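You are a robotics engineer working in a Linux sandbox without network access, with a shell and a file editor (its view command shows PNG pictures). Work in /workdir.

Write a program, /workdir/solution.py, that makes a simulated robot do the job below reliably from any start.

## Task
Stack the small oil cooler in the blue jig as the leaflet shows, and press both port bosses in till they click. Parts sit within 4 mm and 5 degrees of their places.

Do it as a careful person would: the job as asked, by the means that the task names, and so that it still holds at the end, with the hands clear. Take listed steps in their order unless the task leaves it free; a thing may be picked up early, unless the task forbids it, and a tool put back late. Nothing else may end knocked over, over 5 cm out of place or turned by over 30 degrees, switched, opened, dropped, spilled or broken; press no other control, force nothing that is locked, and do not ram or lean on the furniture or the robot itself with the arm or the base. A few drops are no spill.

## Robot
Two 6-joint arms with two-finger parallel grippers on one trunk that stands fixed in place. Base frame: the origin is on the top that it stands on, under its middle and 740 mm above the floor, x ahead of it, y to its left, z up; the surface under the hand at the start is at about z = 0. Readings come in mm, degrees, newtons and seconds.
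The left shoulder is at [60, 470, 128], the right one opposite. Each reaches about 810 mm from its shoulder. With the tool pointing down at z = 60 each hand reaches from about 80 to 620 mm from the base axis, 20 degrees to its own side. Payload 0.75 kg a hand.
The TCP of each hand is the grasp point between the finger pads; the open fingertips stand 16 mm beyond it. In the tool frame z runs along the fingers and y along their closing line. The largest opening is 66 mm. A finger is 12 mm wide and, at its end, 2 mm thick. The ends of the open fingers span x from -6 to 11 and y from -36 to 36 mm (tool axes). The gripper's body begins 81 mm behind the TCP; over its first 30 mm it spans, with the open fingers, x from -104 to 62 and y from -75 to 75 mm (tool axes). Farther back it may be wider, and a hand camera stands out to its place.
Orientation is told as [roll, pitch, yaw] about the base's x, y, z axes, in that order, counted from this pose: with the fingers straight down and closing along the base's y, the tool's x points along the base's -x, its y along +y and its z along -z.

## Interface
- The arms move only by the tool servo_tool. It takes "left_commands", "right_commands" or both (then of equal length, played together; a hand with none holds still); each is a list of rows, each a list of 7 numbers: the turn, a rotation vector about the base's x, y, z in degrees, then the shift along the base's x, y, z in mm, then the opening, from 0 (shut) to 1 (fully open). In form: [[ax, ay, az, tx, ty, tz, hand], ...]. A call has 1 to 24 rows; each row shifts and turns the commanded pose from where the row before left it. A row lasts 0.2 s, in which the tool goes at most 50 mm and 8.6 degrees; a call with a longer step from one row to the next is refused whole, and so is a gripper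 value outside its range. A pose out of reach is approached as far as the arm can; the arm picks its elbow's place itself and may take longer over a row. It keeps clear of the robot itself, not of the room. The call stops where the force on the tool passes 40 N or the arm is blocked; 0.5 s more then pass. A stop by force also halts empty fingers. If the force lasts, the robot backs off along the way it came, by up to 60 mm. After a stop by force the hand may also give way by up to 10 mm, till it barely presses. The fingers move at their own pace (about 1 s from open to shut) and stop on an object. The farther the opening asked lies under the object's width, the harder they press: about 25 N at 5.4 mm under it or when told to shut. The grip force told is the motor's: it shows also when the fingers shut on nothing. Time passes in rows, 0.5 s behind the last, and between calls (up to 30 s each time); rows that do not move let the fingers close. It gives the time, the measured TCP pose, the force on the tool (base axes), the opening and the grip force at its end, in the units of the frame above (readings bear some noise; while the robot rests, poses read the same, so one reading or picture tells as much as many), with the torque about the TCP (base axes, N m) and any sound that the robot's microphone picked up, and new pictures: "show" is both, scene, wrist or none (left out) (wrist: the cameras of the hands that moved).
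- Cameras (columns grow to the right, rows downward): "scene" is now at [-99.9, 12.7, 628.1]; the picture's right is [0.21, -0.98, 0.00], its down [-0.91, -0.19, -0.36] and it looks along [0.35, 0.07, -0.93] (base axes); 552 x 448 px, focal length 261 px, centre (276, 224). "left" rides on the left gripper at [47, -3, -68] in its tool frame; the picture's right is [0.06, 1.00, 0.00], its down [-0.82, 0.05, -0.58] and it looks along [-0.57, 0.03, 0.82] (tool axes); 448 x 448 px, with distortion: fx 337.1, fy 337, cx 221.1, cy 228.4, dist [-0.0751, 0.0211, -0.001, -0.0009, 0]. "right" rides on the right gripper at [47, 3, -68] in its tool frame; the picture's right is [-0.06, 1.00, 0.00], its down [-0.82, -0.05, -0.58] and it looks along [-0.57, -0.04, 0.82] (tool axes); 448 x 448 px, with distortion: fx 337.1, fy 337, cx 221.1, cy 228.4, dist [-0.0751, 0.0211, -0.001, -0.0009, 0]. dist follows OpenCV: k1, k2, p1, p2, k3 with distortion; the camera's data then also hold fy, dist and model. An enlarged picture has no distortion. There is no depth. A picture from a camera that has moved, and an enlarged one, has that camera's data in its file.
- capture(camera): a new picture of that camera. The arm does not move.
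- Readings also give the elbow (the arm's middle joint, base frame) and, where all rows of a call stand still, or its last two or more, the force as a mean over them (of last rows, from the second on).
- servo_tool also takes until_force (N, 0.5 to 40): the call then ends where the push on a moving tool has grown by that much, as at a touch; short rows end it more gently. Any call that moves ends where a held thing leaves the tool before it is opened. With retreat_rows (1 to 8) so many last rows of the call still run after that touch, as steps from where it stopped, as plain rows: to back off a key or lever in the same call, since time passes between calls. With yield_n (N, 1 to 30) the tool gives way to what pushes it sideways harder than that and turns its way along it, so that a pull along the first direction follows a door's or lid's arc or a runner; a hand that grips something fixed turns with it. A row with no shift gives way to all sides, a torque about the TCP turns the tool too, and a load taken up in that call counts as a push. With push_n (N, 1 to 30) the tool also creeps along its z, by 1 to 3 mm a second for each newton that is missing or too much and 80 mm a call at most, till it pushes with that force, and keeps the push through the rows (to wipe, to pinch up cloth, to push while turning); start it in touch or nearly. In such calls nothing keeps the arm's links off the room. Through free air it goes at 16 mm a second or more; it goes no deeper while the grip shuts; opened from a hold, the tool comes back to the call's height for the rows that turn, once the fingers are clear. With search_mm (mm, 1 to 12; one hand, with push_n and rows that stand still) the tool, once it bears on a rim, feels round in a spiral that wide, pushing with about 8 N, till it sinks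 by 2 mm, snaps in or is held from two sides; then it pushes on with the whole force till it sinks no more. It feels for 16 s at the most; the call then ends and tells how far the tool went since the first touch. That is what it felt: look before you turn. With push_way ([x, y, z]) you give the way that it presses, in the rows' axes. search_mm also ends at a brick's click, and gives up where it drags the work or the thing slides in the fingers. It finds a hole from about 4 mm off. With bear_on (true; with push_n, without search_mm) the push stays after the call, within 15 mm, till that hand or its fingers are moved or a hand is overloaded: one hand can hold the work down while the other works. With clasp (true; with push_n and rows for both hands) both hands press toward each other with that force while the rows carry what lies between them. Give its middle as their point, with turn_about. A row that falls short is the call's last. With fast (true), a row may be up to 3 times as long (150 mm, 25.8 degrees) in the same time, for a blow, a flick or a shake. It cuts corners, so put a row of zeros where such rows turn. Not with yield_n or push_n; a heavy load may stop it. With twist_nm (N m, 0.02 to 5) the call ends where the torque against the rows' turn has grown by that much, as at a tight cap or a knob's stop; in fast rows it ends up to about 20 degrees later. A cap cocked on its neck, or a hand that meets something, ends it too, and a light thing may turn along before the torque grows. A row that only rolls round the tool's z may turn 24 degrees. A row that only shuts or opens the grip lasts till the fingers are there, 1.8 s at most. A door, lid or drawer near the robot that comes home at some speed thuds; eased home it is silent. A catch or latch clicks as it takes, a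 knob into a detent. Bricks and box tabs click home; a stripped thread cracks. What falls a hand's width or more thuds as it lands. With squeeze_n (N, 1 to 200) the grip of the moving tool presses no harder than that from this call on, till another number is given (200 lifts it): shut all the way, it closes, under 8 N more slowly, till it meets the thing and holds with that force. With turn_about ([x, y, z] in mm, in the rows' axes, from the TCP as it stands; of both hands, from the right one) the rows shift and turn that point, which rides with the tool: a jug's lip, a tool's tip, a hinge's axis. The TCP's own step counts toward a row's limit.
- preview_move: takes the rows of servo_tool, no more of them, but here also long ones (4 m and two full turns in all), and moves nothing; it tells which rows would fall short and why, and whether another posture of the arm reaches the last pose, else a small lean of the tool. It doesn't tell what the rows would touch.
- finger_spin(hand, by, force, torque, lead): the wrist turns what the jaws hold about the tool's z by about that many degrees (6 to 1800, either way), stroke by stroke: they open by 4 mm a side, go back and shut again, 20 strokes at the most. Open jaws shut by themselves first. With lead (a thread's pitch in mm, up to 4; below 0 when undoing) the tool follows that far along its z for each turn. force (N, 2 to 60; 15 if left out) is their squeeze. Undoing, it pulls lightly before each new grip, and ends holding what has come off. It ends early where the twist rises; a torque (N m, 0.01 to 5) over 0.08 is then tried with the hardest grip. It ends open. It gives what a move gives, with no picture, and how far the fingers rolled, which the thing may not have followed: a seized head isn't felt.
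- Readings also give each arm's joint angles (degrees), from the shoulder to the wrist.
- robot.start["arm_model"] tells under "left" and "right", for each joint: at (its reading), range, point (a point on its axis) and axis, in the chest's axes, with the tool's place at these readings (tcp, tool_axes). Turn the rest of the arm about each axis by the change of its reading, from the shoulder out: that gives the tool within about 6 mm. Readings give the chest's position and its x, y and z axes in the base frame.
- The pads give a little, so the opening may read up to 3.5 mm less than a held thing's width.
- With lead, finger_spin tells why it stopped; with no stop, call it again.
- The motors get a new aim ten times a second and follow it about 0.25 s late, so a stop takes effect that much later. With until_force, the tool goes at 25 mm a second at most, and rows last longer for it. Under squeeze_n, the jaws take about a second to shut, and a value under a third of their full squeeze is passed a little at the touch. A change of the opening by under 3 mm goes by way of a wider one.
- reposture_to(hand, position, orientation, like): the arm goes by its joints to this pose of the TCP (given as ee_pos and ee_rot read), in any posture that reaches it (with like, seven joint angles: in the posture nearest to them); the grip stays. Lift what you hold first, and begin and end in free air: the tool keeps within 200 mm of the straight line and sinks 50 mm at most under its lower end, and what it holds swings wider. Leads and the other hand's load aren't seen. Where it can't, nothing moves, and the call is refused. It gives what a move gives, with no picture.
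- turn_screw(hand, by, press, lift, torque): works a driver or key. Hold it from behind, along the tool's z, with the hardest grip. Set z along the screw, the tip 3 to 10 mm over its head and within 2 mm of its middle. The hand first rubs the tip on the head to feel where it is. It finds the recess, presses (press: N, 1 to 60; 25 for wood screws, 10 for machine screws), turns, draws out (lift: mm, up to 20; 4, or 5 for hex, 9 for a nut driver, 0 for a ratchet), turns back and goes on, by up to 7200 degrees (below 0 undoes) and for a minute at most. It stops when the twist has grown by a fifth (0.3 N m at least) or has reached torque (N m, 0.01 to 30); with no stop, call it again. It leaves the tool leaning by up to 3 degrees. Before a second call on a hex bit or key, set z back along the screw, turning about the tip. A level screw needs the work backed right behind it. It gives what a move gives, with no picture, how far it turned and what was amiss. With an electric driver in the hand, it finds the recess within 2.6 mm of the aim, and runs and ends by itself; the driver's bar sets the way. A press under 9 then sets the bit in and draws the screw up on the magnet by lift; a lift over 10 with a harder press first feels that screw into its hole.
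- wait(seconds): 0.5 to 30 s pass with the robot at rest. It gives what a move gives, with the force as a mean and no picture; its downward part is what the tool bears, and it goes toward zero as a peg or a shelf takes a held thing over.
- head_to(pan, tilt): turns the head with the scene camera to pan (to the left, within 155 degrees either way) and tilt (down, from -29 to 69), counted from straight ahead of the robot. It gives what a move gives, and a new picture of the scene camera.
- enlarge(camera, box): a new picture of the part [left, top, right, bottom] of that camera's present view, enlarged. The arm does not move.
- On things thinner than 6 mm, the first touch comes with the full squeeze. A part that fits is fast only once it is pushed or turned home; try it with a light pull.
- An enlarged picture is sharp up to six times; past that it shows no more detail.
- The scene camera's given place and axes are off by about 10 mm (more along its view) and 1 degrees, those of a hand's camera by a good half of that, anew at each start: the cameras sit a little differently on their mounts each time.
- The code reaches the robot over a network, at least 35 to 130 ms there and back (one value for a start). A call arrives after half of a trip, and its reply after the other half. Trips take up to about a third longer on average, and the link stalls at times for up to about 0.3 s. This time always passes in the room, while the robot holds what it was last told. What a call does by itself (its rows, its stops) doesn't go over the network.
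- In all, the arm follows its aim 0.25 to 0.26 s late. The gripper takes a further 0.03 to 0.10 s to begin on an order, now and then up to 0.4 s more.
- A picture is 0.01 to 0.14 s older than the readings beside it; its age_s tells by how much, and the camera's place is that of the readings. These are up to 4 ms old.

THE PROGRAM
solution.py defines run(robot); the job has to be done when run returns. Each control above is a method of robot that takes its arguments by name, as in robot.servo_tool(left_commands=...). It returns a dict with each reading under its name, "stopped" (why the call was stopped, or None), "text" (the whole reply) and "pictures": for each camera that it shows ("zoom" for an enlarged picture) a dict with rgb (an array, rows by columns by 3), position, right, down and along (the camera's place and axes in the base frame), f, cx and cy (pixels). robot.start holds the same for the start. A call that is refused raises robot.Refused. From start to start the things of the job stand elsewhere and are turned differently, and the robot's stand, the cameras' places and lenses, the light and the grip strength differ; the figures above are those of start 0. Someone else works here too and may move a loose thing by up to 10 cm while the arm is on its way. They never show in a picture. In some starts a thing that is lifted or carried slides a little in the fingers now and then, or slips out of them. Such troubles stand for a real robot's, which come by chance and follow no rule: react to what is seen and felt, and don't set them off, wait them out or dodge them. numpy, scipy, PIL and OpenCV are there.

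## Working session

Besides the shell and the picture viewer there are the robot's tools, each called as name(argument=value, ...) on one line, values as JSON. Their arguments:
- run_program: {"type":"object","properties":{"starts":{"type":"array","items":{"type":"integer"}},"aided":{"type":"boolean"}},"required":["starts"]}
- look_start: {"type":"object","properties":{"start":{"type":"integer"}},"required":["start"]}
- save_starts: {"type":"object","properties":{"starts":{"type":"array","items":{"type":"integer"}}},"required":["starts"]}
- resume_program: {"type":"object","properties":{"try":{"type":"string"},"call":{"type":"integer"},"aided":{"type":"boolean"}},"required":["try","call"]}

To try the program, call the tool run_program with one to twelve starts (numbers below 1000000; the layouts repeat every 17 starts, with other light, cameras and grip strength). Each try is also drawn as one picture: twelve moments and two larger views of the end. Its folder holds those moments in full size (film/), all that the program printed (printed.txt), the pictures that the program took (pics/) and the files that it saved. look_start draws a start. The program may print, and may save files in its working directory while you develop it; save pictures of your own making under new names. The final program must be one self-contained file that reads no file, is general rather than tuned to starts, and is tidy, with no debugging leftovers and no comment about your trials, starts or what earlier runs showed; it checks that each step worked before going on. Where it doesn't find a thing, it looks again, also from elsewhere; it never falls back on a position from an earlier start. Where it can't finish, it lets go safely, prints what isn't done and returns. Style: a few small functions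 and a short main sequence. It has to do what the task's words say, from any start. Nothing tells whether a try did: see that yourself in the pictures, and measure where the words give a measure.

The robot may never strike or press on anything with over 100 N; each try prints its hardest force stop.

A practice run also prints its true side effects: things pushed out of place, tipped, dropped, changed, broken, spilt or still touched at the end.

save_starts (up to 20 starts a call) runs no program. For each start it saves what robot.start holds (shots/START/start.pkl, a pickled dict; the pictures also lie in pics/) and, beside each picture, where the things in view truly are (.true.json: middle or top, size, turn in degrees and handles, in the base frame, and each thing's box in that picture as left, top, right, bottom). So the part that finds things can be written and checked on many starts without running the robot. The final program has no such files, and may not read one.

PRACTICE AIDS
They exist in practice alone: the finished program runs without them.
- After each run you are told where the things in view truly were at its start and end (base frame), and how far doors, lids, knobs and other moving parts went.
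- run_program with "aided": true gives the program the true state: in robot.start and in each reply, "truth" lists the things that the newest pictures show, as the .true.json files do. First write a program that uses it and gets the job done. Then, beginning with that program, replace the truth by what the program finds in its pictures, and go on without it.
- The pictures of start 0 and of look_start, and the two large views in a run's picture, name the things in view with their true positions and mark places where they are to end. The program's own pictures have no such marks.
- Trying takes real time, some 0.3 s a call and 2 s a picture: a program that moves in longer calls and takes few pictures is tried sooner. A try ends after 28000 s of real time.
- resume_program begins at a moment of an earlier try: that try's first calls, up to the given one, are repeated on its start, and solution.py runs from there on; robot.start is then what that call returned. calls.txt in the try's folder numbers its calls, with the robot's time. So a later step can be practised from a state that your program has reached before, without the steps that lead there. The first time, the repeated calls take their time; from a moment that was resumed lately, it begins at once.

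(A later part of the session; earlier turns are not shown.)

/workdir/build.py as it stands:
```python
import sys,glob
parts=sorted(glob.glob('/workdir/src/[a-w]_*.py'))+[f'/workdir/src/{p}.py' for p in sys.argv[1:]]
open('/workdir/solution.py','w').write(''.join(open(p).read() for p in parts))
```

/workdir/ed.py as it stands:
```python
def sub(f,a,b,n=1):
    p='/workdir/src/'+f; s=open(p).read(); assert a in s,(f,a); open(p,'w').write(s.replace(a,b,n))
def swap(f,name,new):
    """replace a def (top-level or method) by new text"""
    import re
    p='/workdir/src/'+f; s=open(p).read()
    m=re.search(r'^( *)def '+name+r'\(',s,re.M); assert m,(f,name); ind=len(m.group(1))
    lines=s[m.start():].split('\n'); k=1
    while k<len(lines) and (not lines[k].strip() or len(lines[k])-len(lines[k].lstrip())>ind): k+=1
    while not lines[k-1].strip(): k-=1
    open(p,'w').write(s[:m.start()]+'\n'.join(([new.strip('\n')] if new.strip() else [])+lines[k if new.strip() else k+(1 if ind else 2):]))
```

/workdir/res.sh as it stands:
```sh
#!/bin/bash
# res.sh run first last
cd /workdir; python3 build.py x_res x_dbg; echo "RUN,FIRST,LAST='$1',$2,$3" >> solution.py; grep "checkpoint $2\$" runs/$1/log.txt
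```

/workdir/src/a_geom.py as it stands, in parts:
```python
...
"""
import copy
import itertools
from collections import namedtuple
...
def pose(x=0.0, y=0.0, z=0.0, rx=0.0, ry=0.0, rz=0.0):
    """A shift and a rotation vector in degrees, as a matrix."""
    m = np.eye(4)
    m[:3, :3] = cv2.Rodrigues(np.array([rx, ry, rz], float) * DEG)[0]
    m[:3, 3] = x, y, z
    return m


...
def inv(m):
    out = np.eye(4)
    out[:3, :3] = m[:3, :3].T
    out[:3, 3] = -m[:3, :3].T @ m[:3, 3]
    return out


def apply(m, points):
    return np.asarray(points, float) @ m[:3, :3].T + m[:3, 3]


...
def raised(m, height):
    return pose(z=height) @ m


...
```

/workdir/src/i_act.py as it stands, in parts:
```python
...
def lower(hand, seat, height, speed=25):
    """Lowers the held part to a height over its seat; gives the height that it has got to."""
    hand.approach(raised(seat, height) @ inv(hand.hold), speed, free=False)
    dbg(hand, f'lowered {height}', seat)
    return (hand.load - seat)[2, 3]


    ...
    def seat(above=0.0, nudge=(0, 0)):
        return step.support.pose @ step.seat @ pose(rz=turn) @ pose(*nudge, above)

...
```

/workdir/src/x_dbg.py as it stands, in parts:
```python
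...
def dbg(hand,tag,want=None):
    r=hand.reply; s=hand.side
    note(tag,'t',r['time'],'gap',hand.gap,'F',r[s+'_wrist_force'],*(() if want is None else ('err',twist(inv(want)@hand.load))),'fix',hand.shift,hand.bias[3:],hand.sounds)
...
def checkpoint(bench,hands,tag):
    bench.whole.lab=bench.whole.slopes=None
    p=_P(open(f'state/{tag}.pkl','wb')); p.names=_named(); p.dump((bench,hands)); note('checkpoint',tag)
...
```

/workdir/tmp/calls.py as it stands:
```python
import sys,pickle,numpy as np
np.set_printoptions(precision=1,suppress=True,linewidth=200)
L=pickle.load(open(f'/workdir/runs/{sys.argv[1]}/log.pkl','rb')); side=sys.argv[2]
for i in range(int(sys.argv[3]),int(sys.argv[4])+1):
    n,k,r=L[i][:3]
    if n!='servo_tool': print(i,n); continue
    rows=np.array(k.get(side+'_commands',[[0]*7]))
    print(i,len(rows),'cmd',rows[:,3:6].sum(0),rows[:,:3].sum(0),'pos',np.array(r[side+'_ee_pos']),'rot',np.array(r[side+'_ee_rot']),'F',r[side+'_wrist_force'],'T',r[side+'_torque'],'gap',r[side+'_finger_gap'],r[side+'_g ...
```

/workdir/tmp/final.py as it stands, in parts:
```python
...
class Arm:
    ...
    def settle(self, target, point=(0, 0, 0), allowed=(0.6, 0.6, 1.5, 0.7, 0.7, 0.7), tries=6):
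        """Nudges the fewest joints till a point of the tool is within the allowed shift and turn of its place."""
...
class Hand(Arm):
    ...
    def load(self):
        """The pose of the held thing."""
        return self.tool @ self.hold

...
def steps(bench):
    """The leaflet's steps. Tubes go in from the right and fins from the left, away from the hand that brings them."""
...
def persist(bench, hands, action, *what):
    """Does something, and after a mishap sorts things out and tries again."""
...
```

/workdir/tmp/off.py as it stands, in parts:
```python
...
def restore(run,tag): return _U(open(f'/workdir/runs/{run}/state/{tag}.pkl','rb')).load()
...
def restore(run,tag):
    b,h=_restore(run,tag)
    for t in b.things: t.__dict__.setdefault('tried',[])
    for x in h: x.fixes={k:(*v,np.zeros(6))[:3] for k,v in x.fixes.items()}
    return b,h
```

```bash
cd /workdir && cat src/x_res.py; cat > tmp/e.py <<'E'
from ed import *
sub('a_geom.py','import copy\n','import contextlib\nimport copy\n')
swap('i_act.py','enter','''
def has_landed(hand, seat, height):
    """Whether the hand bears on something, short of a height over the seat."""
    return (hand.load - seat)[2, 3] > height + 2.5 and hand.reply[hand.side + "_wrist_force"][2] > 7


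def make_flush(hand, seat, height, allowed):
    """Brings a fin flush with its neighbours at a height; tells whether the hand hangs free there."""
    for _ in range(5):
        if has_landed(hand, seat, height):
            return False
        hand.settle(raised(seat, height) @ inv(hand.hold), hand.hold[:3, 3] + (0, 0, -40), allowed, 1)
    return not has_landed(hand, seat, height)


def ease_home(hand, seat):
    """Takes a fin the last of the way down, or till a finger lands on its neighbour; let go, it slides home.

    The fingers may hug the neighbours by now, so the fin is not drawn out again, whatever stops the hand.
    """
    with contextlib.suppress(Trouble):
        if make_flush(hand, seat, 20, (0.7, 1.2, 4, 1, 1, 2)):
            lower(hand, seat, -2, 40)
            if abs(apply(inv(seat), hand.load[:3, 3])[1]) > 1.3 and not has_landed(hand, seat, 3):
                lower(hand, seat, 4)
                make_flush(hand, seat, 4, (0.9, 4, 4, 2, 2, 3))
    dbg(hand, 'eased', seat)


def enter(hand, seat, entry, nudge):
    """Feeds the part into its seat by stages; tells whether it got home."""
    if lower(hand, seat @ pose(*nudge), entry - 14) > entry - min(6, entry / 2):
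        return False
    if not isinstance(hand.thing.shape, Fin):
        return lower(hand, seat @ pose(*nudge), -2, 40) < 8
    if lower(hand, seat, 20, 50) > 35:
        return False
    ease_home(hand, seat)
    return True
''')
E
PYTHONPATH=. python3 tmp/e.py && ./res.sh 042_start93 15 16
```

```text
def run(robot):
    bench, hands = restore(RUN, FIRST)
    for h in hands:
        if not hasattr(h,'lens'): h.lens=robot.capture(camera=h.side)['pictures'][h.side]
    for i, step in enumerate(steps(bench)):
        if i < FIRST: continue
        if i == LAST: break
        checkpoint(bench, hands, i)
        fit_in(bench, hands, *step)
598 checkpoint 15
```

```bash
cd /workdir && cat > src/x_res.py <<'E'

def run(robot):
    bench, hands = restore(RUN, FIRST)
    for i, step in enumerate(steps(bench)):
        if i < FIRST: continue
        if i == LAST: break
        checkpoint(bench, hands, i)
        persist(bench, hands, fit_in, step)
E
./res.sh 042_start93 15 16; grep -n "^59[5-9] " runs/042_start93/calls.txt; python3 tmp/calls.py 042_start93 right 595 600
```

```text
598 checkpoint 15
595:595 891.9 s servo_tool
596:596 892.1 s preview_move
597:597 896.1 s servo_tool
598:598 896.2 s enlarge
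599:599 896.5 s preview_move
595 8 cmd [-1.3 -1.4 56.6] [ 1.3 -0.3  0.4] pos [164.9 -38.5 175.1] rot [ 1.8 -1.6 94.3] F [0.8, 1.9, -0.3] T [0.04, 0.03, -0.01] gap 53.9 0.0 
596 preview_move
597 17 cmd [ 126.7 -265.5  100.6] [ -0.   -0.2 -40.3] pos [ 292.9 -302.8  286. ] rot [ 0.9 -2.4 54.3] F [3.0, 1.9, 2.8] T [-0.01, 0.15, 0.01] gap 53.9 0.2 
598 enlarge
599 preview_move
600 preview_move
```

resume_program(try="042_start93", call=598)

```text
start 93: the program ran to its end; ended at 941 s after 32 calls; force stops 0; side effects: none; picture: runs/043_start93/film.png
truly, at the start (base frame, mm): lower tank middle [82.0, 213.0, 15.0], turned -21.0 degrees; flat tube middle [304.0, 291.0, 64.0], turned -92.0 degrees; flat tube middle [303.0, 261.0, 64.0], turned -92.0 degrees; flat tube middle [302.0, 231.0, 64.0], turned -92.0 degrees; flat tube middle [301.0, 202.0, 64.0], turned -92.0 degrees; flat tube middle [299.0, 172.0, 64.0], turned -92.0 degrees; flat tube middle [298.0, 142.0, 64.0], turned -92.0 degrees; side plate middle [305.0, 319.0, 64.0], turned -92.0 degrees; side plate middle [297.0, 110.0, 64.0], turned -92.0 degrees; fin strip middle [317.0, -162.0, 46.0], turned -93.0 degrees; fin strip middle [316.0, -192.0, 46.0], turned -93.0 degrees; fin strip middle [314.0, -222.0, 46.0], turned -93.0 degrees; fin strip middle [313.0, -252.0, 46.0], turned -93.0 degrees; fin strip middle [311.0, -282.0, 46.0], turned -93.0 degrees; fin strip middle [310.0, -312.0, 46.0], turned -93.0 degrees; fin strip middle [308.0, -342.0, 46.0], turned -93.0 degrees
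truly, at the end (base frame, mm): lower tank middle [170.0, -1.0, 25.0], turned -90.0 degrees; flat tube middle [170.0, 47.0, 76.0], turned -90.0 degrees; flat tube middle [170.0, 28.0, 76.0], turned -90.0 degrees; flat tube middle [170.0, 9.0, 76.0], turned -90.0 degrees; flat tube middle [170.0, -10.0, 76.0], turned -90.0 degrees; flat tube middle [170.0, -29.0, 76.0], turned -90.0 degrees; flat tube middle [170.0, -48.0, 76.0], turned -90.0 degrees; side plate middle [170.0, 66.0, 76.0], turned -90.0 degrees; side plate middle [170.0, -66.0, 76.0], turned -90.0 degrees; fin strip middle [169.0, 56.0, 80.0], turned 90.0 degrees; fin strip middle [170.0, 37.0, 80.0], turned -90.0 degrees; fin strip middle [170.0, 18.0, 80.0], turned -90.0 degrees; fin strip middle [170.0, 0.0, 80.0], turned -90.0 degrees; fin strip middle [171.0, -20.0, 80.0], turned -90.0 degrees; fin strip middle [170.0, -39.0, 80.0], turned -90.0 degrees; fin strip middle [170.0, -57.0, 80.0], turned -90.0 degrees
```

```bash
cd /workdir; grep -v scan runs/043_start93/log.txt | cut -c1-200 | grep -v fit; ./res.sh 042_start87 10 11
```

```text
0 checkpoint 15
2 == fin strip 1 right 0.0 [ 0.  0. 73.] 0 180 152.0
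13 gripped t 912.9 gap 34.9 F [3.1, -0.4, 4.0] fix [-1.8  2.8 -0.7] [-1.7  0.2  4.3] 
14 lifted t 915.9 gap 34.9 F [2.3, 0.4, 0.0] fix [-1.8  2.8 -0.7] [-1.7  0.2  4.3] 
17 over t 920.8 gap 34.9 F [-0.7, -3.5, -0.6] err [-0.3 -1.6  0.3 -0.3 -0.2 -0.2] fix [-2.5  7.7 -4.7] [-1.9  1.1  4.4] 
21 first t 922.3 gap 34.9 F [-0.1, 0.0, 0.1] err [ 3.3  0.3 -1.4 -0.   1.1 -0. ] fix [-2.9 15.1 -4.6] [-2.2  2.1  4.4] 
24 hover t 925.5 gap 34.9 F [0.9, 4.4, 1.2] err [ 0.4  0.8  0.4 -0.1  0.1  0.1] fix [-2.9 15.9 -4.1] [-2.3  2.3  4.4] 
25 lowered 80 t 928.1 gap 34.9 F [0.5, 3.5, -0.1] err [-0.1  1.7 81.8  0.3 -0.3  0.4] fix [-2.9 15.9 -4.1] [-2.3  2.3  4.4] 
26 lowered 20 t 931.1 gap 34.9 F [0.1, 1.6, 3.9] err [ 0.2  0.2 23.5  0.  -0.5  0.4] fix [-2.9 15.9 -4.1] [-2.3  2.3  4.4] 
27 lowered -2 t 933.5 gap 35.2 F [-0.4, 1.4, 13.5] err [ 5.  -0.1 11.6 -0.2 -2.1  0.6] fix [-2.9 15.9 -4.1] [-2.3  2.3  4.4] 
27 eased t 933.5 gap 35.2 F [-0.4, 1.4, 13.5] err [ 5.  -0.1 11.6 -0.2 -2.1  0.6] fix [-2.9 15.9 -4.1] [-2.3  2.3  4.4] 
32 fin strip 1 placed 1 [-0.7  0.2 -0.  -0.  -0.1 -0.2]
32 cpu 3
423 checkpoint 10
```

```bash
cd /workdir && python3 build.py x_dbg
```

```text
(no output)
```

run_program(starts=[94,95,96,97,98,99,100,101,102,103,104,105])

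```text
start 94: the program ran to its end; ended at 1040 s after 715 calls; force stops 0; side effects: none; picture: runs/044_start94/film.png
truly, at the start (base frame, mm): lower tank middle [146.0, 303.0, 15.0], turned -122.0 degrees; flat tube middle [276.0, 361.0, 64.0], turned -77.0 degrees; flat tube middle [283.0, 332.0, 64.0], turned -77.0 degrees; flat tube middle [290.0, 303.0, 64.0], turned -77.0 degrees; flat tube middle [296.0, 273.0, 64.0], turned -77.0 degrees; flat tube middle [303.0, 244.0, 64.0], turned -77.0 degrees; flat tube middle [310.0, 215.0, 64.0], turned -77.0 degrees; side plate middle [270.0, 388.0, 64.0], turned -77.0 degrees; side plate middle [317.0, 184.0, 64.0], turned -77.0 degrees; fin strip middle [303.0, -207.0, 46.0], turned -108.0 degrees; fin strip middle [294.0, -236.0, 46.0], turned -108.0 degrees; fin strip middle [285.0, -264.0, 46.0], turned -108.0 degrees; fin strip middle [275.0, -293.0, 46.0], turned -108.0 degrees; fin strip middle [266.0, -321.0, 46.0], turned -108.0 degrees; fin strip middle [257.0, -350.0, 46.0], turned -108.0 degrees; fin strip middle [247.0, -379.0, 46.0], turned -108.0 degrees
truly, at the end (base frame, mm): lower tank middle [171.0, -1.0, 25.0], turned -90.0 degrees; flat tube middle [170.0, 47.0, 76.0], turned -90.0 degrees; flat tube middle [170.0, 28.0, 76.0], turned -90.0 degrees; flat tube middle [171.0, 9.0, 76.0], turned -90.0 degrees; flat tube middle [171.0, -10.0, 76.0], turned -90.0 degrees; flat tube middle [171.0, -29.0, 76.0], turned -90.0 degrees; flat tube middle [171.0, -48.0, 76.0], turned -90.0 degrees; side plate middle [171.0, -65.0, 76.0], turned -90.0 degrees; fin strip middle [171.0, 57.0, 80.0], turned 90.0 degrees; fin strip middle [170.0, 38.0, 80.0], turned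 -90.0 degrees; fin strip middle [171.0, 19.0, 80.0], turned -90.0 degrees; fin strip middle [171.0, -1.0, 80.0], turned -90.0 degrees; fin strip middle [170.0, -20.0, 80.0], turned -90.0 degrees; fin strip middle [170.0, -39.0, 80.0], turned -90.0 degrees; fin strip middle [171.0, -57.0, 80.0], turned -90.0 degrees; header plate middle [170.0, 0.0, 127.0], turned -90.0 degrees
The cooler is stacked, and both bosses have clicked in.

start 95: the program ran to its end; ended at 1110 s after 768 calls; force stops 0; side effects: none; picture: runs/044_start95/film.png
truly, at the start (base frame, mm): lower tank middle [21.0, 197.0, 15.0], turned -155.0 degrees; flat tube middle [216.0, 393.0, 64.0], turned -100.0 degrees; flat tube middle [211.0, 364.0, 64.0], turned -100.0 degrees; flat tube middle [206.0, 334.0, 64.0], turned -100.0 degrees; flat tube middle [200.0, 305.0, 64.0], turned -100.0 degrees; flat tube middle [195.0, 275.0, 64.0], turned -100.0 degrees; flat tube middle [190.0, 246.0, 64.0], turned -100.0 degrees; side plate middle [221.0, 421.0, 64.0], turned -100.0 degrees; side plate middle [184.0, 214.0, 64.0], turned -100.0 degrees; fin strip middle [192.0, -178.0, 46.0], turned -96.0 degrees; fin strip middle [189.0, -208.0, 46.0], turned -96.0 degrees; fin strip middle [185.0, -238.0, 46.0], turned -96.0 degrees; fin strip middle [182.0, -268.0, 46.0], turned -96.0 degrees; fin strip middle [179.0, -297.0, 46.0], turned -96.0 degrees; fin strip middle [176.0, -327.0, 46.0], turned -96.0 degrees; fin strip middle [172.0, -357.0, 46.0], turned -96.0 degrees
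truly, at the end (base frame, mm): lower tank middle [120.0, -1.0, 25.0], turned -90.0 degrees; flat tube middle [120.0, 28.0, 76.0], turned 90.0 degrees; flat tube middle [120.0, 9.0, 76.0], turned -90.0 degrees; flat tube middle [120.0, -10.0, 76.0], turned -90.0 degrees; flat tube middle [120.0, -29.0, 76.0], turned -90.0 degrees; flat tube middle [120.0, -48.0, 76.0], turned -90.0 degrees; side plate middle [120.0, -65.0, 76.0], turned -90.0 degrees; fin strip middle [121.0, 57.0, 80.0], turned -90.0 degrees; fin strip middle [119.0, 38.0, 80.0], turned -90.0 degrees; fin strip middle [121.0, 19.0, 80.0], turned -90.0 degrees; fin strip middle [120.0, 0.0, 80.0], turned -90.0 degrees; fin strip middle [120.0, -20.0, 80.0], turned -90.0 degrees; fin strip middle [120.0, -39.0, 80.0], turned 90.0 degrees; fin strip middle [120.0, -58.0, 80.0], turned 90.0 degrees; header plate middle [120.0, -1.0, 127.0], turned 90.0 degrees; upper tank middle [120.0, -3.0, 147.0], turned -90.0 degrees
The cooler is stacked, and both bosses have clicked in.

start 96: the program ran to its end; ended at 1039 s after 719 calls; force stops 0; side effects: none; picture: runs/044_start96/film.png
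truly, at the start (base frame, mm): lower tank middle [58.0, 283.0, 15.0], turned -164.0 degrees; flat tube middle [209.0, 366.0, 64.0], turned -89.0 degrees; flat tube middle [209.0, 336.0, 64.0], turned -89.0 degrees; flat tube middle [209.0, 306.0, 64.0], turned -89.0 degrees; flat tube middle [210.0, 276.0, 64.0], turned -89.0 degrees; flat tube middle [210.0, 246.0, 64.0], turned -89.0 degrees; flat tube middle [210.0, 216.0, 64.0], turned -89.0 degrees; side plate middle [208.0, 394.0, 64.0], turned -89.0 degrees; side plate middle [211.0, 184.0, 64.0], turned -89.0 degrees; fin strip middle [232.0, -198.0, 46.0], turned -101.0 degrees; fin strip middle [226.0, -228.0, 46.0], turned -101.0 degrees; fin strip middle [220.0, -257.0, 46.0], turned -101.0 degrees; fin strip middle [214.0, -286.0, 46.0], turned -101.0 degrees; fin strip middle [208.0, -316.0, 46.0], turned -101.0 degrees; fin strip middle [203.0, -345.0, 46.0], turned -101.0 degrees; fin strip middle [197.0, -375.0, 46.0], turned -101.0 degrees
truly, at the end (base frame, mm): lower tank middle [120.0, 0.0, 25.0], turned -90.0 degrees; flat tube middle [119.0, 28.0, 76.0], turned -90.0 degrees; flat tube middle [119.0, 9.0, 76.0], turned -90.0 degrees; flat tube middle [120.0, -10.0, 76.0], turned -90.0 degrees; flat tube middle [120.0, -29.0, 76.0], turned -90.0 degrees; flat tube middle [120.0, -48.0, 76.0], turned -90.0 degrees; side plate middle [120.0, -65.0, 76.0], turned -90.0 degrees; fin strip middle [119.0, 56.0, 80.0], turned -90.0 degrees; fin strip middle [118.0, 38.0, 80.0], turned -90.0 degrees; fin strip middle [119.0, 19.0, 80.0], turned -90.0 degrees; fin strip middle [120.0, 0.0, 80.0], turned -90.0 degrees; fin strip middle [120.0, -19.0, 80.0], turned -90.0 degrees; fin strip middle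 [120.0, -38.0, 80.0], turned -90.0 degrees; fin strip middle [120.0, -57.0, 80.0], turned 90.0 degrees; header plate middle [120.0, -1.0, 127.0], turned 90.0 degrees; upper tank middle [119.0, -1.0, 144.0], turned 90.0 degrees
The cooler is stacked, and both bosses have clicked in.

start 97: the program ran to its end; ended at 1029 s after 721 calls; force stops 0; side effects: none; picture: runs/044_start97/film.png
truly, at the start (base frame, mm): lower tank middle [272.0, -16.0, 15.0], turned 89.0 degrees; flat tube middle [243.0, 397.0, 64.0], turned -99.0 degrees; flat tube middle [239.0, 367.0, 64.0], turned -99.0 degrees; flat tube middle [234.0, 338.0, 64.0], turned -99.0 degrees; flat tube middle [230.0, 308.0, 64.0], turned -99.0 degrees; flat tube middle [225.0, 279.0, 64.0], turned -99.0 degrees; flat tube middle [220.0, 249.0, 64.0], turned -99.0 degrees; side plate middle [248.0, 425.0, 64.0], turned -99.0 degrees; side plate middle [216.0, 217.0, 64.0], turned -99.0 degrees; fin strip middle [270.0, -162.0, 46.0], turned -105.0 degrees; fin strip middle [262.0, -191.0, 46.0], turned -105.0 degrees; fin strip middle [254.0, -220.0, 46.0], turned -105.0 degrees; fin strip middle [247.0, -249.0, 46.0], turned -105.0 degrees; fin strip middle [239.0, -278.0, 46.0], turned -105.0 degrees; fin strip middle [231.0, -307.0, 46.0], turned -105.0 degrees; fin strip middle [223.0, -336.0, 46.0], turned -105.0 degrees
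truly, at the end (base frame, mm): lower tank middle [170.0, 0.0, 25.0], turned 90.0 degrees; flat tube middle [170.0, 29.0, 76.0], turned -90.0 degrees; flat tube middle [170.0, 10.0, 76.0], turned -90.0 degrees; flat tube middle [170.0, -9.0, 76.0], turned -90.0 degrees; flat tube middle [170.0, -28.0, 76.0], turned -90.0 degrees; flat tube middle [170.0, -47.0, 76.0], turned -90.0 degrees; side plate middle [170.0, -64.0, 76.0], turned -90.0 degrees; fin strip middle [170.0, 57.0, 80.0], turned -90.0 degrees; fin strip middle [169.0, 38.0, 80.0], turned -90.0 degrees; fin strip middle [170.0, 20.0, 80.0], turned -90.0 degrees; fin strip middle [169.0, 0.0, 80.0], turned -90.0 degrees; fin strip middle [170.0, -19.0, 80.0], turned -90.0 degrees; fin strip middle [169.0, -38.0, 80.0], turned -90.0 degrees; fin strip middle [171.0, -57.0, 80.0], turned -90.0 degrees; header plate middle [170.0, 0.0, 127.0], turned -90.0 degrees; upper tank middle [169.0, -1.0, 144.0], turned 90.0 degrees
The cooler is stacked, and both bosses have clicked in.

start 98: the program ran to its end; ended at 550 s after 414 calls; force stops 2, the hardest at 45 N; side effects: none; picture: runs/044_start98/film.png
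truly, at the start (base frame, mm): lower tank middle [47.0, 171.0, 15.0], turned -78.0 degrees; flat tube middle [174.0, 221.0, 64.0], turned -60.0 degrees; flat tube middle [189.0, 195.0, 64.0], turned -60.0 degrees; flat tube middle [204.0, 169.0, 64.0], turned -60.0 degrees; flat tube middle [219.0, 143.0, 64.0], turned -60.0 degrees; flat tube middle [234.0, 117.0, 64.0], turned -60.0 degrees; flat tube middle [249.0, 91.0, 64.0], turned -60.0 degrees; side plate middle [160.0, 245.0, 64.0], turned -60.0 degrees; side plate middle [265.0, 63.0, 64.0], turned -60.0 degrees; fin strip middle [225.0, -254.0, 46.0], turned -85.0 degrees; fin strip middle [227.0, -284.0, 46.0], turned -85.0 degrees; fin strip middle [230.0, -313.0, 46.0], turned -85.0 degrees; fin strip middle [232.0, -343.0, 46.0], turned -85.0 degrees; fin strip middle [235.0, -373.0, 46.0], turned -85.0 degrees; fin strip middle [237.0, -403.0, 46.0], turned -85.0 degrees; fin strip middle [240.0, -433.0, 46.0], turned -85.0 degrees
truly, at the end (base frame, mm): lower tank middle [120.0, -50.0, 25.0], turned -90.0 degrees; flat tube middle [120.0, -78.0, 76.0], turned -90.0 degrees; flat tube middle [120.0, -59.0, 76.0], turned -90.0 degrees; flat tube middle [120.0, -2.0, 76.0], turned -90.0 degrees; flat tube middle [119.0, -21.0, 76.0], turned -90.0 degrees; flat tube middle [120.0, -40.0, 76.0], turned -90.0 degrees; flat tube middle [120.0, -97.0, 76.0], turned -90.0 degrees; side plate middle [160.0, 246.0, 64.0], turned -60.0 degrees; side plate middle [263.0, 71.0, 64.0], turned -60.0 degrees; fin strip middle [225.0, -254.0, 46.0], turned -85.0 degrees; fin strip middle [227.0, -284.0, 46.0], turned -85.0 degrees; fin strip middle [230.0, -313.0, 46.0], turned -85.0 degrees; fin strip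 middle [232.0, -343.0, 46.0], turned -85.0 degrees; fin strip middle [235.0, -373.0, 46.0], turned -85.0 degrees; fin strip middle [237.0, -403.0, 46.0], turned -85.0 degrees; fin strip middle [240.0, -433.0, 46.0], turned -85.0 degrees
Not finished: the right arm did not get there: stopped in row 4 (right hand): the force on the tool passed its limit at 45 N (the readings are from after the stop); the commanded pose is now the measured one. Not in place: header plate, upper tank, boss 1, boss 2, side plate 1, side plate 2, fin strip 1, fin strip 2, fin strip 3, fin strip 4, fin strip 5, fin strip 6, fin strip 7.

start 99: the program ran to its end; ended at 1061 s after 731 calls; force stops 0; side effects: none; picture: runs/044_start99/film.png
truly, at the start (base frame, mm): lower tank middle [119.0, 310.0, 15.0], turned 74.0 degrees; flat tube middle [306.0, 195.0, 64.0], turned -91.0 degrees; flat tube middle [305.0, 165.0, 64.0], turned -91.0 degrees; flat tube middle [304.0, 135.0, 64.0], turned -91.0 degrees; flat tube middle [304.0, 105.0, 64.0], turned -91.0 degrees; flat tube middle [303.0, 75.0, 64.0], turned -91.0 degrees; flat tube middle [302.0, 45.0, 64.0], turned -91.0 degrees; side plate middle [307.0, 223.0, 64.0], turned -91.0 degrees; side plate middle [301.0, 13.0, 64.0], turned -91.0 degrees; fin strip middle [245.0, -290.0, 46.0], turned -90.0 degrees; fin strip middle [245.0, -320.0, 46.0], turned -90.0 degrees; fin strip middle [245.0, -350.0, 46.0], turned -90.0 degrees; fin strip middle [245.0, -380.0, 46.0], turned -90.0 degrees; fin strip middle [245.0, -410.0, 46.0], turned -90.0 degrees; fin strip middle [245.0, -440.0, 46.0], turned -90.0 degrees; fin strip middle [245.0, -470.0, 46.0], turned -90.0 degrees
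truly, at the end (base frame, mm): lower tank middle [169.0, -100.0, 25.0], turned -90.0 degrees; flat tube middle [169.0, -110.0, 76.0], turned -90.0 degrees; flat tube middle [169.0, -91.0, 76.0], turned -90.0 degrees; flat tube middle [169.0, -53.0, 76.0], turned -90.0 degrees; flat tube middle [169.0, -72.0, 76.0], turned -90.0 degrees; flat tube middle [170.0, -129.0, 76.0], turned -90.0 degrees; flat tube middle [170.0, -148.0, 76.0], turned -90.0 degrees; side plate middle [169.0, -36.0, 76.0], turned -90.0 degrees; side plate middle [169.0, -165.0, 76.0], turned -90.0 degrees; fin strip middle [170.0, -44.0, 80.0], turned -90.0 degrees; fin strip middle [169.0, -63.0, 80.0], turned -90.0 degrees; fin strip middle [169.0, -81.0, 80.0], turned -90.0 degrees; fin strip middle [169.0, -100.0, 80.0], turned -90.0 degrees; fin strip middle [169.0, -119.0, 80.0], turned -90.0 degrees; fin strip middle [170.0, -138.0, 80.0], turned -90.0 degrees; fin strip middle [169.0, -157.0, 80.0], turned 90.0 degrees
The cooler is stacked, and both bosses have clicked in.

start 100: the program ran to its end; ended at 1098 s after 760 calls; force stops 0; side effects: none; picture: runs/044_start100/film.png
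truly, at the start (base frame, mm): lower tank middle [93.0, 170.0, 15.0], turned -146.0 degrees; flat tube middle [301.0, 382.0, 64.0], turned -86.0 degrees; flat tube middle [303.0, 352.0, 64.0], turned -86.0 degrees; flat tube middle [305.0, 322.0, 64.0], turned -86.0 degrees; flat tube middle [307.0, 292.0, 64.0], turned -86.0 degrees; flat tube middle [309.0, 262.0, 64.0], turned -86.0 degrees; flat tube middle [311.0, 232.0, 64.0], turned -86.0 degrees; side plate middle [299.0, 409.0, 64.0], turned -86.0 degrees; side plate middle [313.0, 200.0, 64.0], turned -86.0 degrees; fin strip middle [267.0, -176.0, 46.0], turned -77.0 degrees; fin strip middle [274.0, -206.0, 46.0], turned -77.0 degrees; fin strip middle [280.0, -235.0, 46.0], turned -77.0 degrees; fin strip middle [287.0, -264.0, 46.0], turned -77.0 degrees; fin strip middle [293.0, -293.0, 46.0], turned -77.0 degrees; fin strip middle [300.0, -323.0, 46.0], turned -77.0 degrees; fin strip middle [306.0, -352.0, 46.0], turned -77.0 degrees
truly, at the end (base frame, mm): lower tank middle [169.0, -1.0, 25.0], turned -90.0 degrees; flat tube middle [169.0, 47.0, 76.0], turned -90.0 degrees; flat tube middle [169.0, 28.0, 76.0], turned -90.0 degrees; flat tube middle [170.0, 9.0, 76.0], turned -90.0 degrees; flat tube middle [169.0, -10.0, 76.0], turned -90.0 degrees; flat tube middle [169.0, -29.0, 76.0], turned -90.0 degrees; flat tube middle [170.0, -48.0, 76.0], turned -90.0 degrees; side plate middle [170.0, -65.0, 76.0], turned -90.0 degrees; fin strip middle [170.0, 57.0, 80.0], turned 90.0 degrees; fin strip middle [169.0, 38.0, 80.0], turned -90.0 degrees; fin strip middle [169.0, 19.0, 80.0], turned -90.0 degrees; fin strip middle [168.0, -1.0, 80.0], turned -90.0 degrees; fin strip middle [169.0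, -20.0, 80.0], turned -90.0 degrees; fin strip middle [168.0, -39.0, 80.0], turned -90.0 degrees; fin strip middle [169.0, -58.0, 80.0], turned -90.0 degrees; header plate middle [170.0, 0.0, 127.0], turned 90.0 degrees
The cooler is stacked, and both bosses have clicked in.

start 101: the program ran to its end; ended at 1046 s after 747 calls; force stops 0; side effects: none; picture: runs/044_start101/film.png
truly, at the start (base frame, mm): lower tank middle [77.0, 314.0, 15.0], turned -45.0 degrees; flat tube middle [237.0, 316.0, 64.0], turned -95.0 degrees; flat tube middle [234.0, 286.0, 64.0], turned -95.0 degrees; flat tube middle [231.0, 256.0, 64.0], turned -95.0 degrees; flat tube middle [229.0, 226.0, 64.0], turned -95.0 degrees; flat tube middle [226.0, 196.0, 64.0], turned -95.0 degrees; flat tube middle [223.0, 166.0, 64.0], turned -95.0 degrees; side plate middle [239.0, 344.0, 64.0], turned -95.0 degrees; side plate middle [220.0, 134.0, 64.0], turned -95.0 degrees; fin strip middle [304.0, -136.0, 46.0], turned -106.0 degrees; fin strip middle [295.0, -165.0, 46.0], turned -106.0 degrees; fin strip middle [287.0, -194.0, 46.0], turned -106.0 degrees; fin strip middle [278.0, -223.0, 46.0], turned -106.0 degrees; fin strip middle [270.0, -251.0, 46.0], turned -106.0 degrees; fin strip middle [261.0, -280.0, 46.0], turned -106.0 degrees; fin strip middle [253.0, -309.0, 46.0], turned -106.0 degrees
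truly, at the end (base frame, mm): lower tank middle [170.0, -50.0, 25.0], turned 90.0 degrees; flat tube middle [169.0, -78.0, 76.0], turned -90.0 degrees; flat tube middle [169.0, -59.0, 76.0], turned -90.0 degrees; flat tube middle [170.0, -2.0, 76.0], turned -90.0 degrees; flat tube middle [169.0, -21.0, 76.0], turned -90.0 degrees; flat tube middle [169.0, -40.0, 76.0], turned -90.0 degrees; flat tube middle [170.0, -97.0, 76.0], turned -90.0 degrees; side plate middle [169.0, 15.0, 76.0], turned -90.0 degrees; side plate middle [169.0, -114.0, 76.0], turned -90.0 degrees; fin strip middle [170.0, 8.0, 80.0], turned -90.0 degrees; fin strip middle [170.0, -12.0, 80.0], turned -90.0 degrees; fin strip middle [170.0, -31.0, 80.0], turned -90.0 degrees; fin strip middle [169.0, -50.0, 80.0], turned -90.0 degrees; fin strip middle [170.0, -69.0, 80.0], turned -90.0 degrees; fin strip middle [169.0, -87.0, 80.0], turned -90.0 degrees; fin strip middle [170.0, -106.0, 80.0], turned -90.0 degrees
The cooler is stacked, and both bosses have clicked in.

start 102: the program ran to its end; ended at 960 s after 781 calls; force stops 0; side effects: none; picture: runs/044_start102/film.png
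truly, at the start (base frame, mm): lower tank middle [97.0, 307.0, 15.0], turned 78.0 degrees; flat tube middle [250.0, 270.0, 64.0], turned -75.0 degrees; flat tube middle [258.0, 241.0, 64.0], turned -75.0 degrees; flat tube middle [266.0, 212.0, 64.0], turned -75.0 degrees; flat tube middle [274.0, 183.0, 64.0], turned -75.0 degrees; flat tube middle [281.0, 154.0, 64.0], turned -75.0 degrees; flat tube middle [289.0, 125.0, 64.0], turned -75.0 degrees; side plate middle [243.0, 297.0, 64.0], turned -75.0 degrees; side plate middle [297.0, 94.0, 64.0], turned -75.0 degrees; fin strip middle [293.0, -88.0, 46.0], turned -90.0 degrees; fin strip middle [293.0, -118.0, 46.0], turned -90.0 degrees; fin strip middle [293.0, -148.0, 46.0], turned -90.0 degrees; fin strip middle [293.0, -178.0, 46.0], turned -90.0 degrees; fin strip middle [293.0, -208.0, 46.0], turned -90.0 degrees; fin strip middle [293.0, -238.0, 46.0], turned -90.0 degrees; fin strip middle [293.0, -268.0, 46.0], turned -90.0 degrees
truly, at the end (base frame, mm): lower tank middle [169.0, 1.0, 25.0], turned 90.0 degrees; flat tube middle [169.0, 48.0, 76.0], turned -90.0 degrees; flat tube middle [169.0, 29.0, 76.0], turned -90.0 degrees; flat tube middle [169.0, 10.0, 76.0], turned -90.0 degrees; flat tube middle [169.0, -9.0, 76.0], turned -90.0 degrees; flat tube middle [169.0, -28.0, 76.0], turned -90.0 degrees; flat tube middle [169.0, -47.0, 76.0], turned -90.0 degrees; side plate middle [169.0, -64.0, 76.0], turned -90.0 degrees; fin strip middle [169.0, 58.0, 80.0], turned -90.0 degrees; fin strip middle [169.0, 39.0, 80.0], turned -90.0 degrees; fin strip middle [169.0, 20.0, 80.0], turned -90.0 degrees; fin strip middle [169.0, 0.0, 80.0], turned -90.0 degrees; fin strip middle [169.0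, -19.0, 80.0], turned -90.0 degrees; fin strip middle [169.0, -37.0, 80.0], turned -90.0 degrees; fin strip middle [169.0, -57.0, 80.0], turned -90.0 degrees; header plate middle [169.0, 1.0, 127.0], turned 90.0 degrees
The cooler is stacked, and both bosses have clicked in.

start 103: the program ran to its end; ended at 1000 s after 731 calls; force stops 0; side effects: none; picture: runs/044_start103/film.png
truly, at the start (base frame, mm): lower tank middle [185.0, 330.0, 15.0], turned 83.0 degrees; flat tube middle [315.0, 312.0, 64.0], turned -97.0 degrees; flat tube middle [311.0, 282.0, 64.0], turned -97.0 degrees; flat tube middle [308.0, 252.0, 64.0], turned -97.0 degrees; flat tube middle [304.0, 223.0, 64.0], turned -97.0 degrees; flat tube middle [301.0, 193.0, 64.0], turned -97.0 degrees; flat tube middle [298.0, 163.0, 64.0], turned -97.0 degrees; side plate middle [318.0, 340.0, 64.0], turned -97.0 degrees; side plate middle [294.0, 131.0, 64.0], turned -97.0 degrees; fin strip middle [312.0, -209.0, 46.0], turned -92.0 degrees; fin strip middle [311.0, -239.0, 46.0], turned -92.0 degrees; fin strip middle [310.0, -269.0, 46.0], turned -92.0 degrees; fin strip middle [308.0, -299.0, 46.0], turned -92.0 degrees; fin strip middle [307.0, -329.0, 46.0], turned -92.0 degrees; fin strip middle [306.0, -359.0, 46.0], turned -92.0 degrees; fin strip middle [305.0, -389.0, 46.0], turned -92.0 degrees
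truly, at the end (base frame, mm): lower tank middle [170.0, 0.0, 25.0], turned 90.0 degrees; flat tube middle [170.0, 28.0, 76.0], turned -90.0 degrees; flat tube middle [170.0, 9.0, 76.0], turned -90.0 degrees; flat tube middle [170.0, -10.0, 76.0], turned -90.0 degrees; flat tube middle [169.0, -29.0, 76.0], turned -90.0 degrees; flat tube middle [169.0, -48.0, 76.0], turned -90.0 degrees; side plate middle [170.0, -65.0, 76.0], turned -90.0 degrees; fin strip middle [170.0, 57.0, 80.0], turned 90.0 degrees; fin strip middle [168.0, 37.0, 80.0], turned -90.0 degrees; fin strip middle [169.0, 18.0, 80.0], turned -90.0 degrees; fin strip middle [169.0, -1.0, 80.0], turned -90.0 degrees; fin strip middle [169.0, -20.0, 80.0], turned -90.0 degrees; fin strip middle [169.0, -38.0, 80.0], turned -90.0 degrees; fin strip middle [170.0, -57.0, 80.0], turned -90.0 degrees; header plate middle [170.0, 0.0, 127.0], turned 90.0 degrees; upper tank middle [170.0, 0.0, 144.0], turned 90.0 degrees
The cooler is stacked, and both bosses have clicked in.

start 104: the program ran to its end; ended at 1123 s after 789 calls; force stops 0; side effects: none; picture: runs/044_start104/film.png
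truly, at the start (base frame, mm): lower tank middle [13.0, 155.0, 15.0], turned 177.0 degrees; flat tube middle [160.0, 310.0, 64.0], turned -90.0 degrees; flat tube middle [160.0, 280.0, 64.0], turned -90.0 degrees; flat tube middle [160.0, 250.0, 64.0], turned -90.0 degrees; flat tube middle [160.0, 220.0, 64.0], turned -90.0 degrees; flat tube middle [161.0, 190.0, 64.0], turned -90.0 degrees; flat tube middle [161.0, 160.0, 64.0], turned -90.0 degrees; side plate middle [160.0, 338.0, 64.0], turned -90.0 degrees; side plate middle [161.0, 128.0, 64.0], turned -90.0 degrees; fin strip middle [215.0, -284.0, 46.0], turned -93.0 degrees; fin strip middle [214.0, -314.0, 46.0], turned -93.0 degrees; fin strip middle [212.0, -344.0, 46.0], turned -93.0 degrees; fin strip middle [210.0, -374.0, 46.0], turned -93.0 degrees; fin strip middle [209.0, -404.0, 46.0], turned -93.0 degrees; fin strip middle [207.0, -434.0, 46.0], turned -93.0 degrees; fin strip middle [206.0, -464.0, 46.0], turned -93.0 degrees
truly, at the end (base frame, mm): lower tank middle [120.0, -49.0, 25.0], turned -90.0 degrees; flat tube middle [120.0, -2.0, 76.0], turned -90.0 degrees; flat tube middle [120.0, -21.0, 76.0], turned -90.0 degrees; flat tube middle [120.0, -40.0, 76.0], turned -90.0 degrees; flat tube middle [120.0, -59.0, 76.0], turned -90.0 degrees; flat tube middle [120.0, -78.0, 76.0], turned -90.0 degrees; flat tube middle [120.0, -97.0, 76.0], turned -90.0 degrees; side plate middle [120.0, 15.0, 76.0], turned -90.0 degrees; side plate middle [120.0, -114.0, 76.0], turned -90.0 degrees; fin strip middle [119.0, 8.0, 80.0], turned -89.0 degrees; fin strip middle [120.0, -11.0, 80.0], turned -90.0 degrees; fin strip middle [120.0, -30.0, 80.0], turned -90.0 degrees; fin strip middle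 [120.0, -49.0, 80.0], turned -90.0 degrees; fin strip middle [119.0, -68.0, 80.0], turned 90.0 degrees; fin strip middle [120.0, -87.0, 80.0], turned 90.0 degrees; fin strip middle [119.0, -106.0, 80.0], turned 90.0 degrees
The cooler is stacked, and both bosses have clicked in.

start 105: the program ran to its end; ended at 1131 s after 893 calls; force stops 0; side effects: none; picture: runs/044_start105/film.png
truly, at the start (base frame, mm): lower tank middle [56.0, 172.0, 15.0], turned -119.0 degrees; flat tube middle [260.0, 310.0, 64.0], turned -81.0 degrees; flat tube middle [265.0, 280.0, 64.0], turned -81.0 degrees; flat tube middle [270.0, 250.0, 64.0], turned -81.0 degrees; flat tube middle [275.0, 221.0, 64.0], turned -81.0 degrees; flat tube middle [279.0, 191.0, 64.0], turned -81.0 degrees; flat tube middle [284.0, 161.0, 64.0], turned -81.0 degrees; side plate middle [256.0, 337.0, 64.0], turned -81.0 degrees; side plate middle [289.0, 130.0, 64.0], turned -81.0 degrees; fin strip middle [248.0, -191.0, 46.0], turned -88.0 degrees; fin strip middle [249.0, -221.0, 46.0], turned -88.0 degrees; fin strip middle [250.0, -251.0, 46.0], turned -88.0 degrees; fin strip middle [251.0, -281.0, 46.0], turned -88.0 degrees; fin strip middle [253.0, -311.0, 46.0], turned -88.0 degrees; fin strip middle [254.0, -341.0, 46.0], turned -88.0 degrees; fin strip middle [255.0, -371.0, 46.0], turned -88.0 degrees
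truly, at the end (base frame, mm): lower tank middle [170.0, 0.0, 25.0], turned -90.0 degrees; flat tube middle [170.0, 28.0, 76.0], turned -90.0 degrees; flat tube middle [170.0, 9.0, 76.0], turned -90.0 degrees; flat tube middle [170.0, -10.0, 76.0], turned -90.0 degrees; flat tube middle [170.0, -29.0, 76.0], turned -90.0 degrees; flat tube middle [170.0, -48.0, 76.0], turned -90.0 degrees; side plate middle [170.0, -65.0, 76.0], turned -90.0 degrees; fin strip middle [170.0, 57.0, 80.0], turned 90.0 degrees; fin strip middle [171.0, 38.0, 80.0], turned -90.0 degrees; fin strip middle [171.0, 19.0, 80.0], turned -90.0 degrees; fin strip middle [171.0, 0.0, 80.0], turned -90.0 degrees; fin strip middle [170.0, -19.0, 80.0], turned -90.0 degrees; fin strip middle [170.0, -38.0, 80.0], turned -90.0 degrees; fin strip middle [170.0, -57.0, 80.0], turned -90.0 degrees; header plate middle [170.0, 1.0, 127.0], turned 90.0 degrees; upper tank middle [170.0, 0.0, 144.0], turned 90.0 degrees
The cooler is stacked, and both bosses have clicked in.
```

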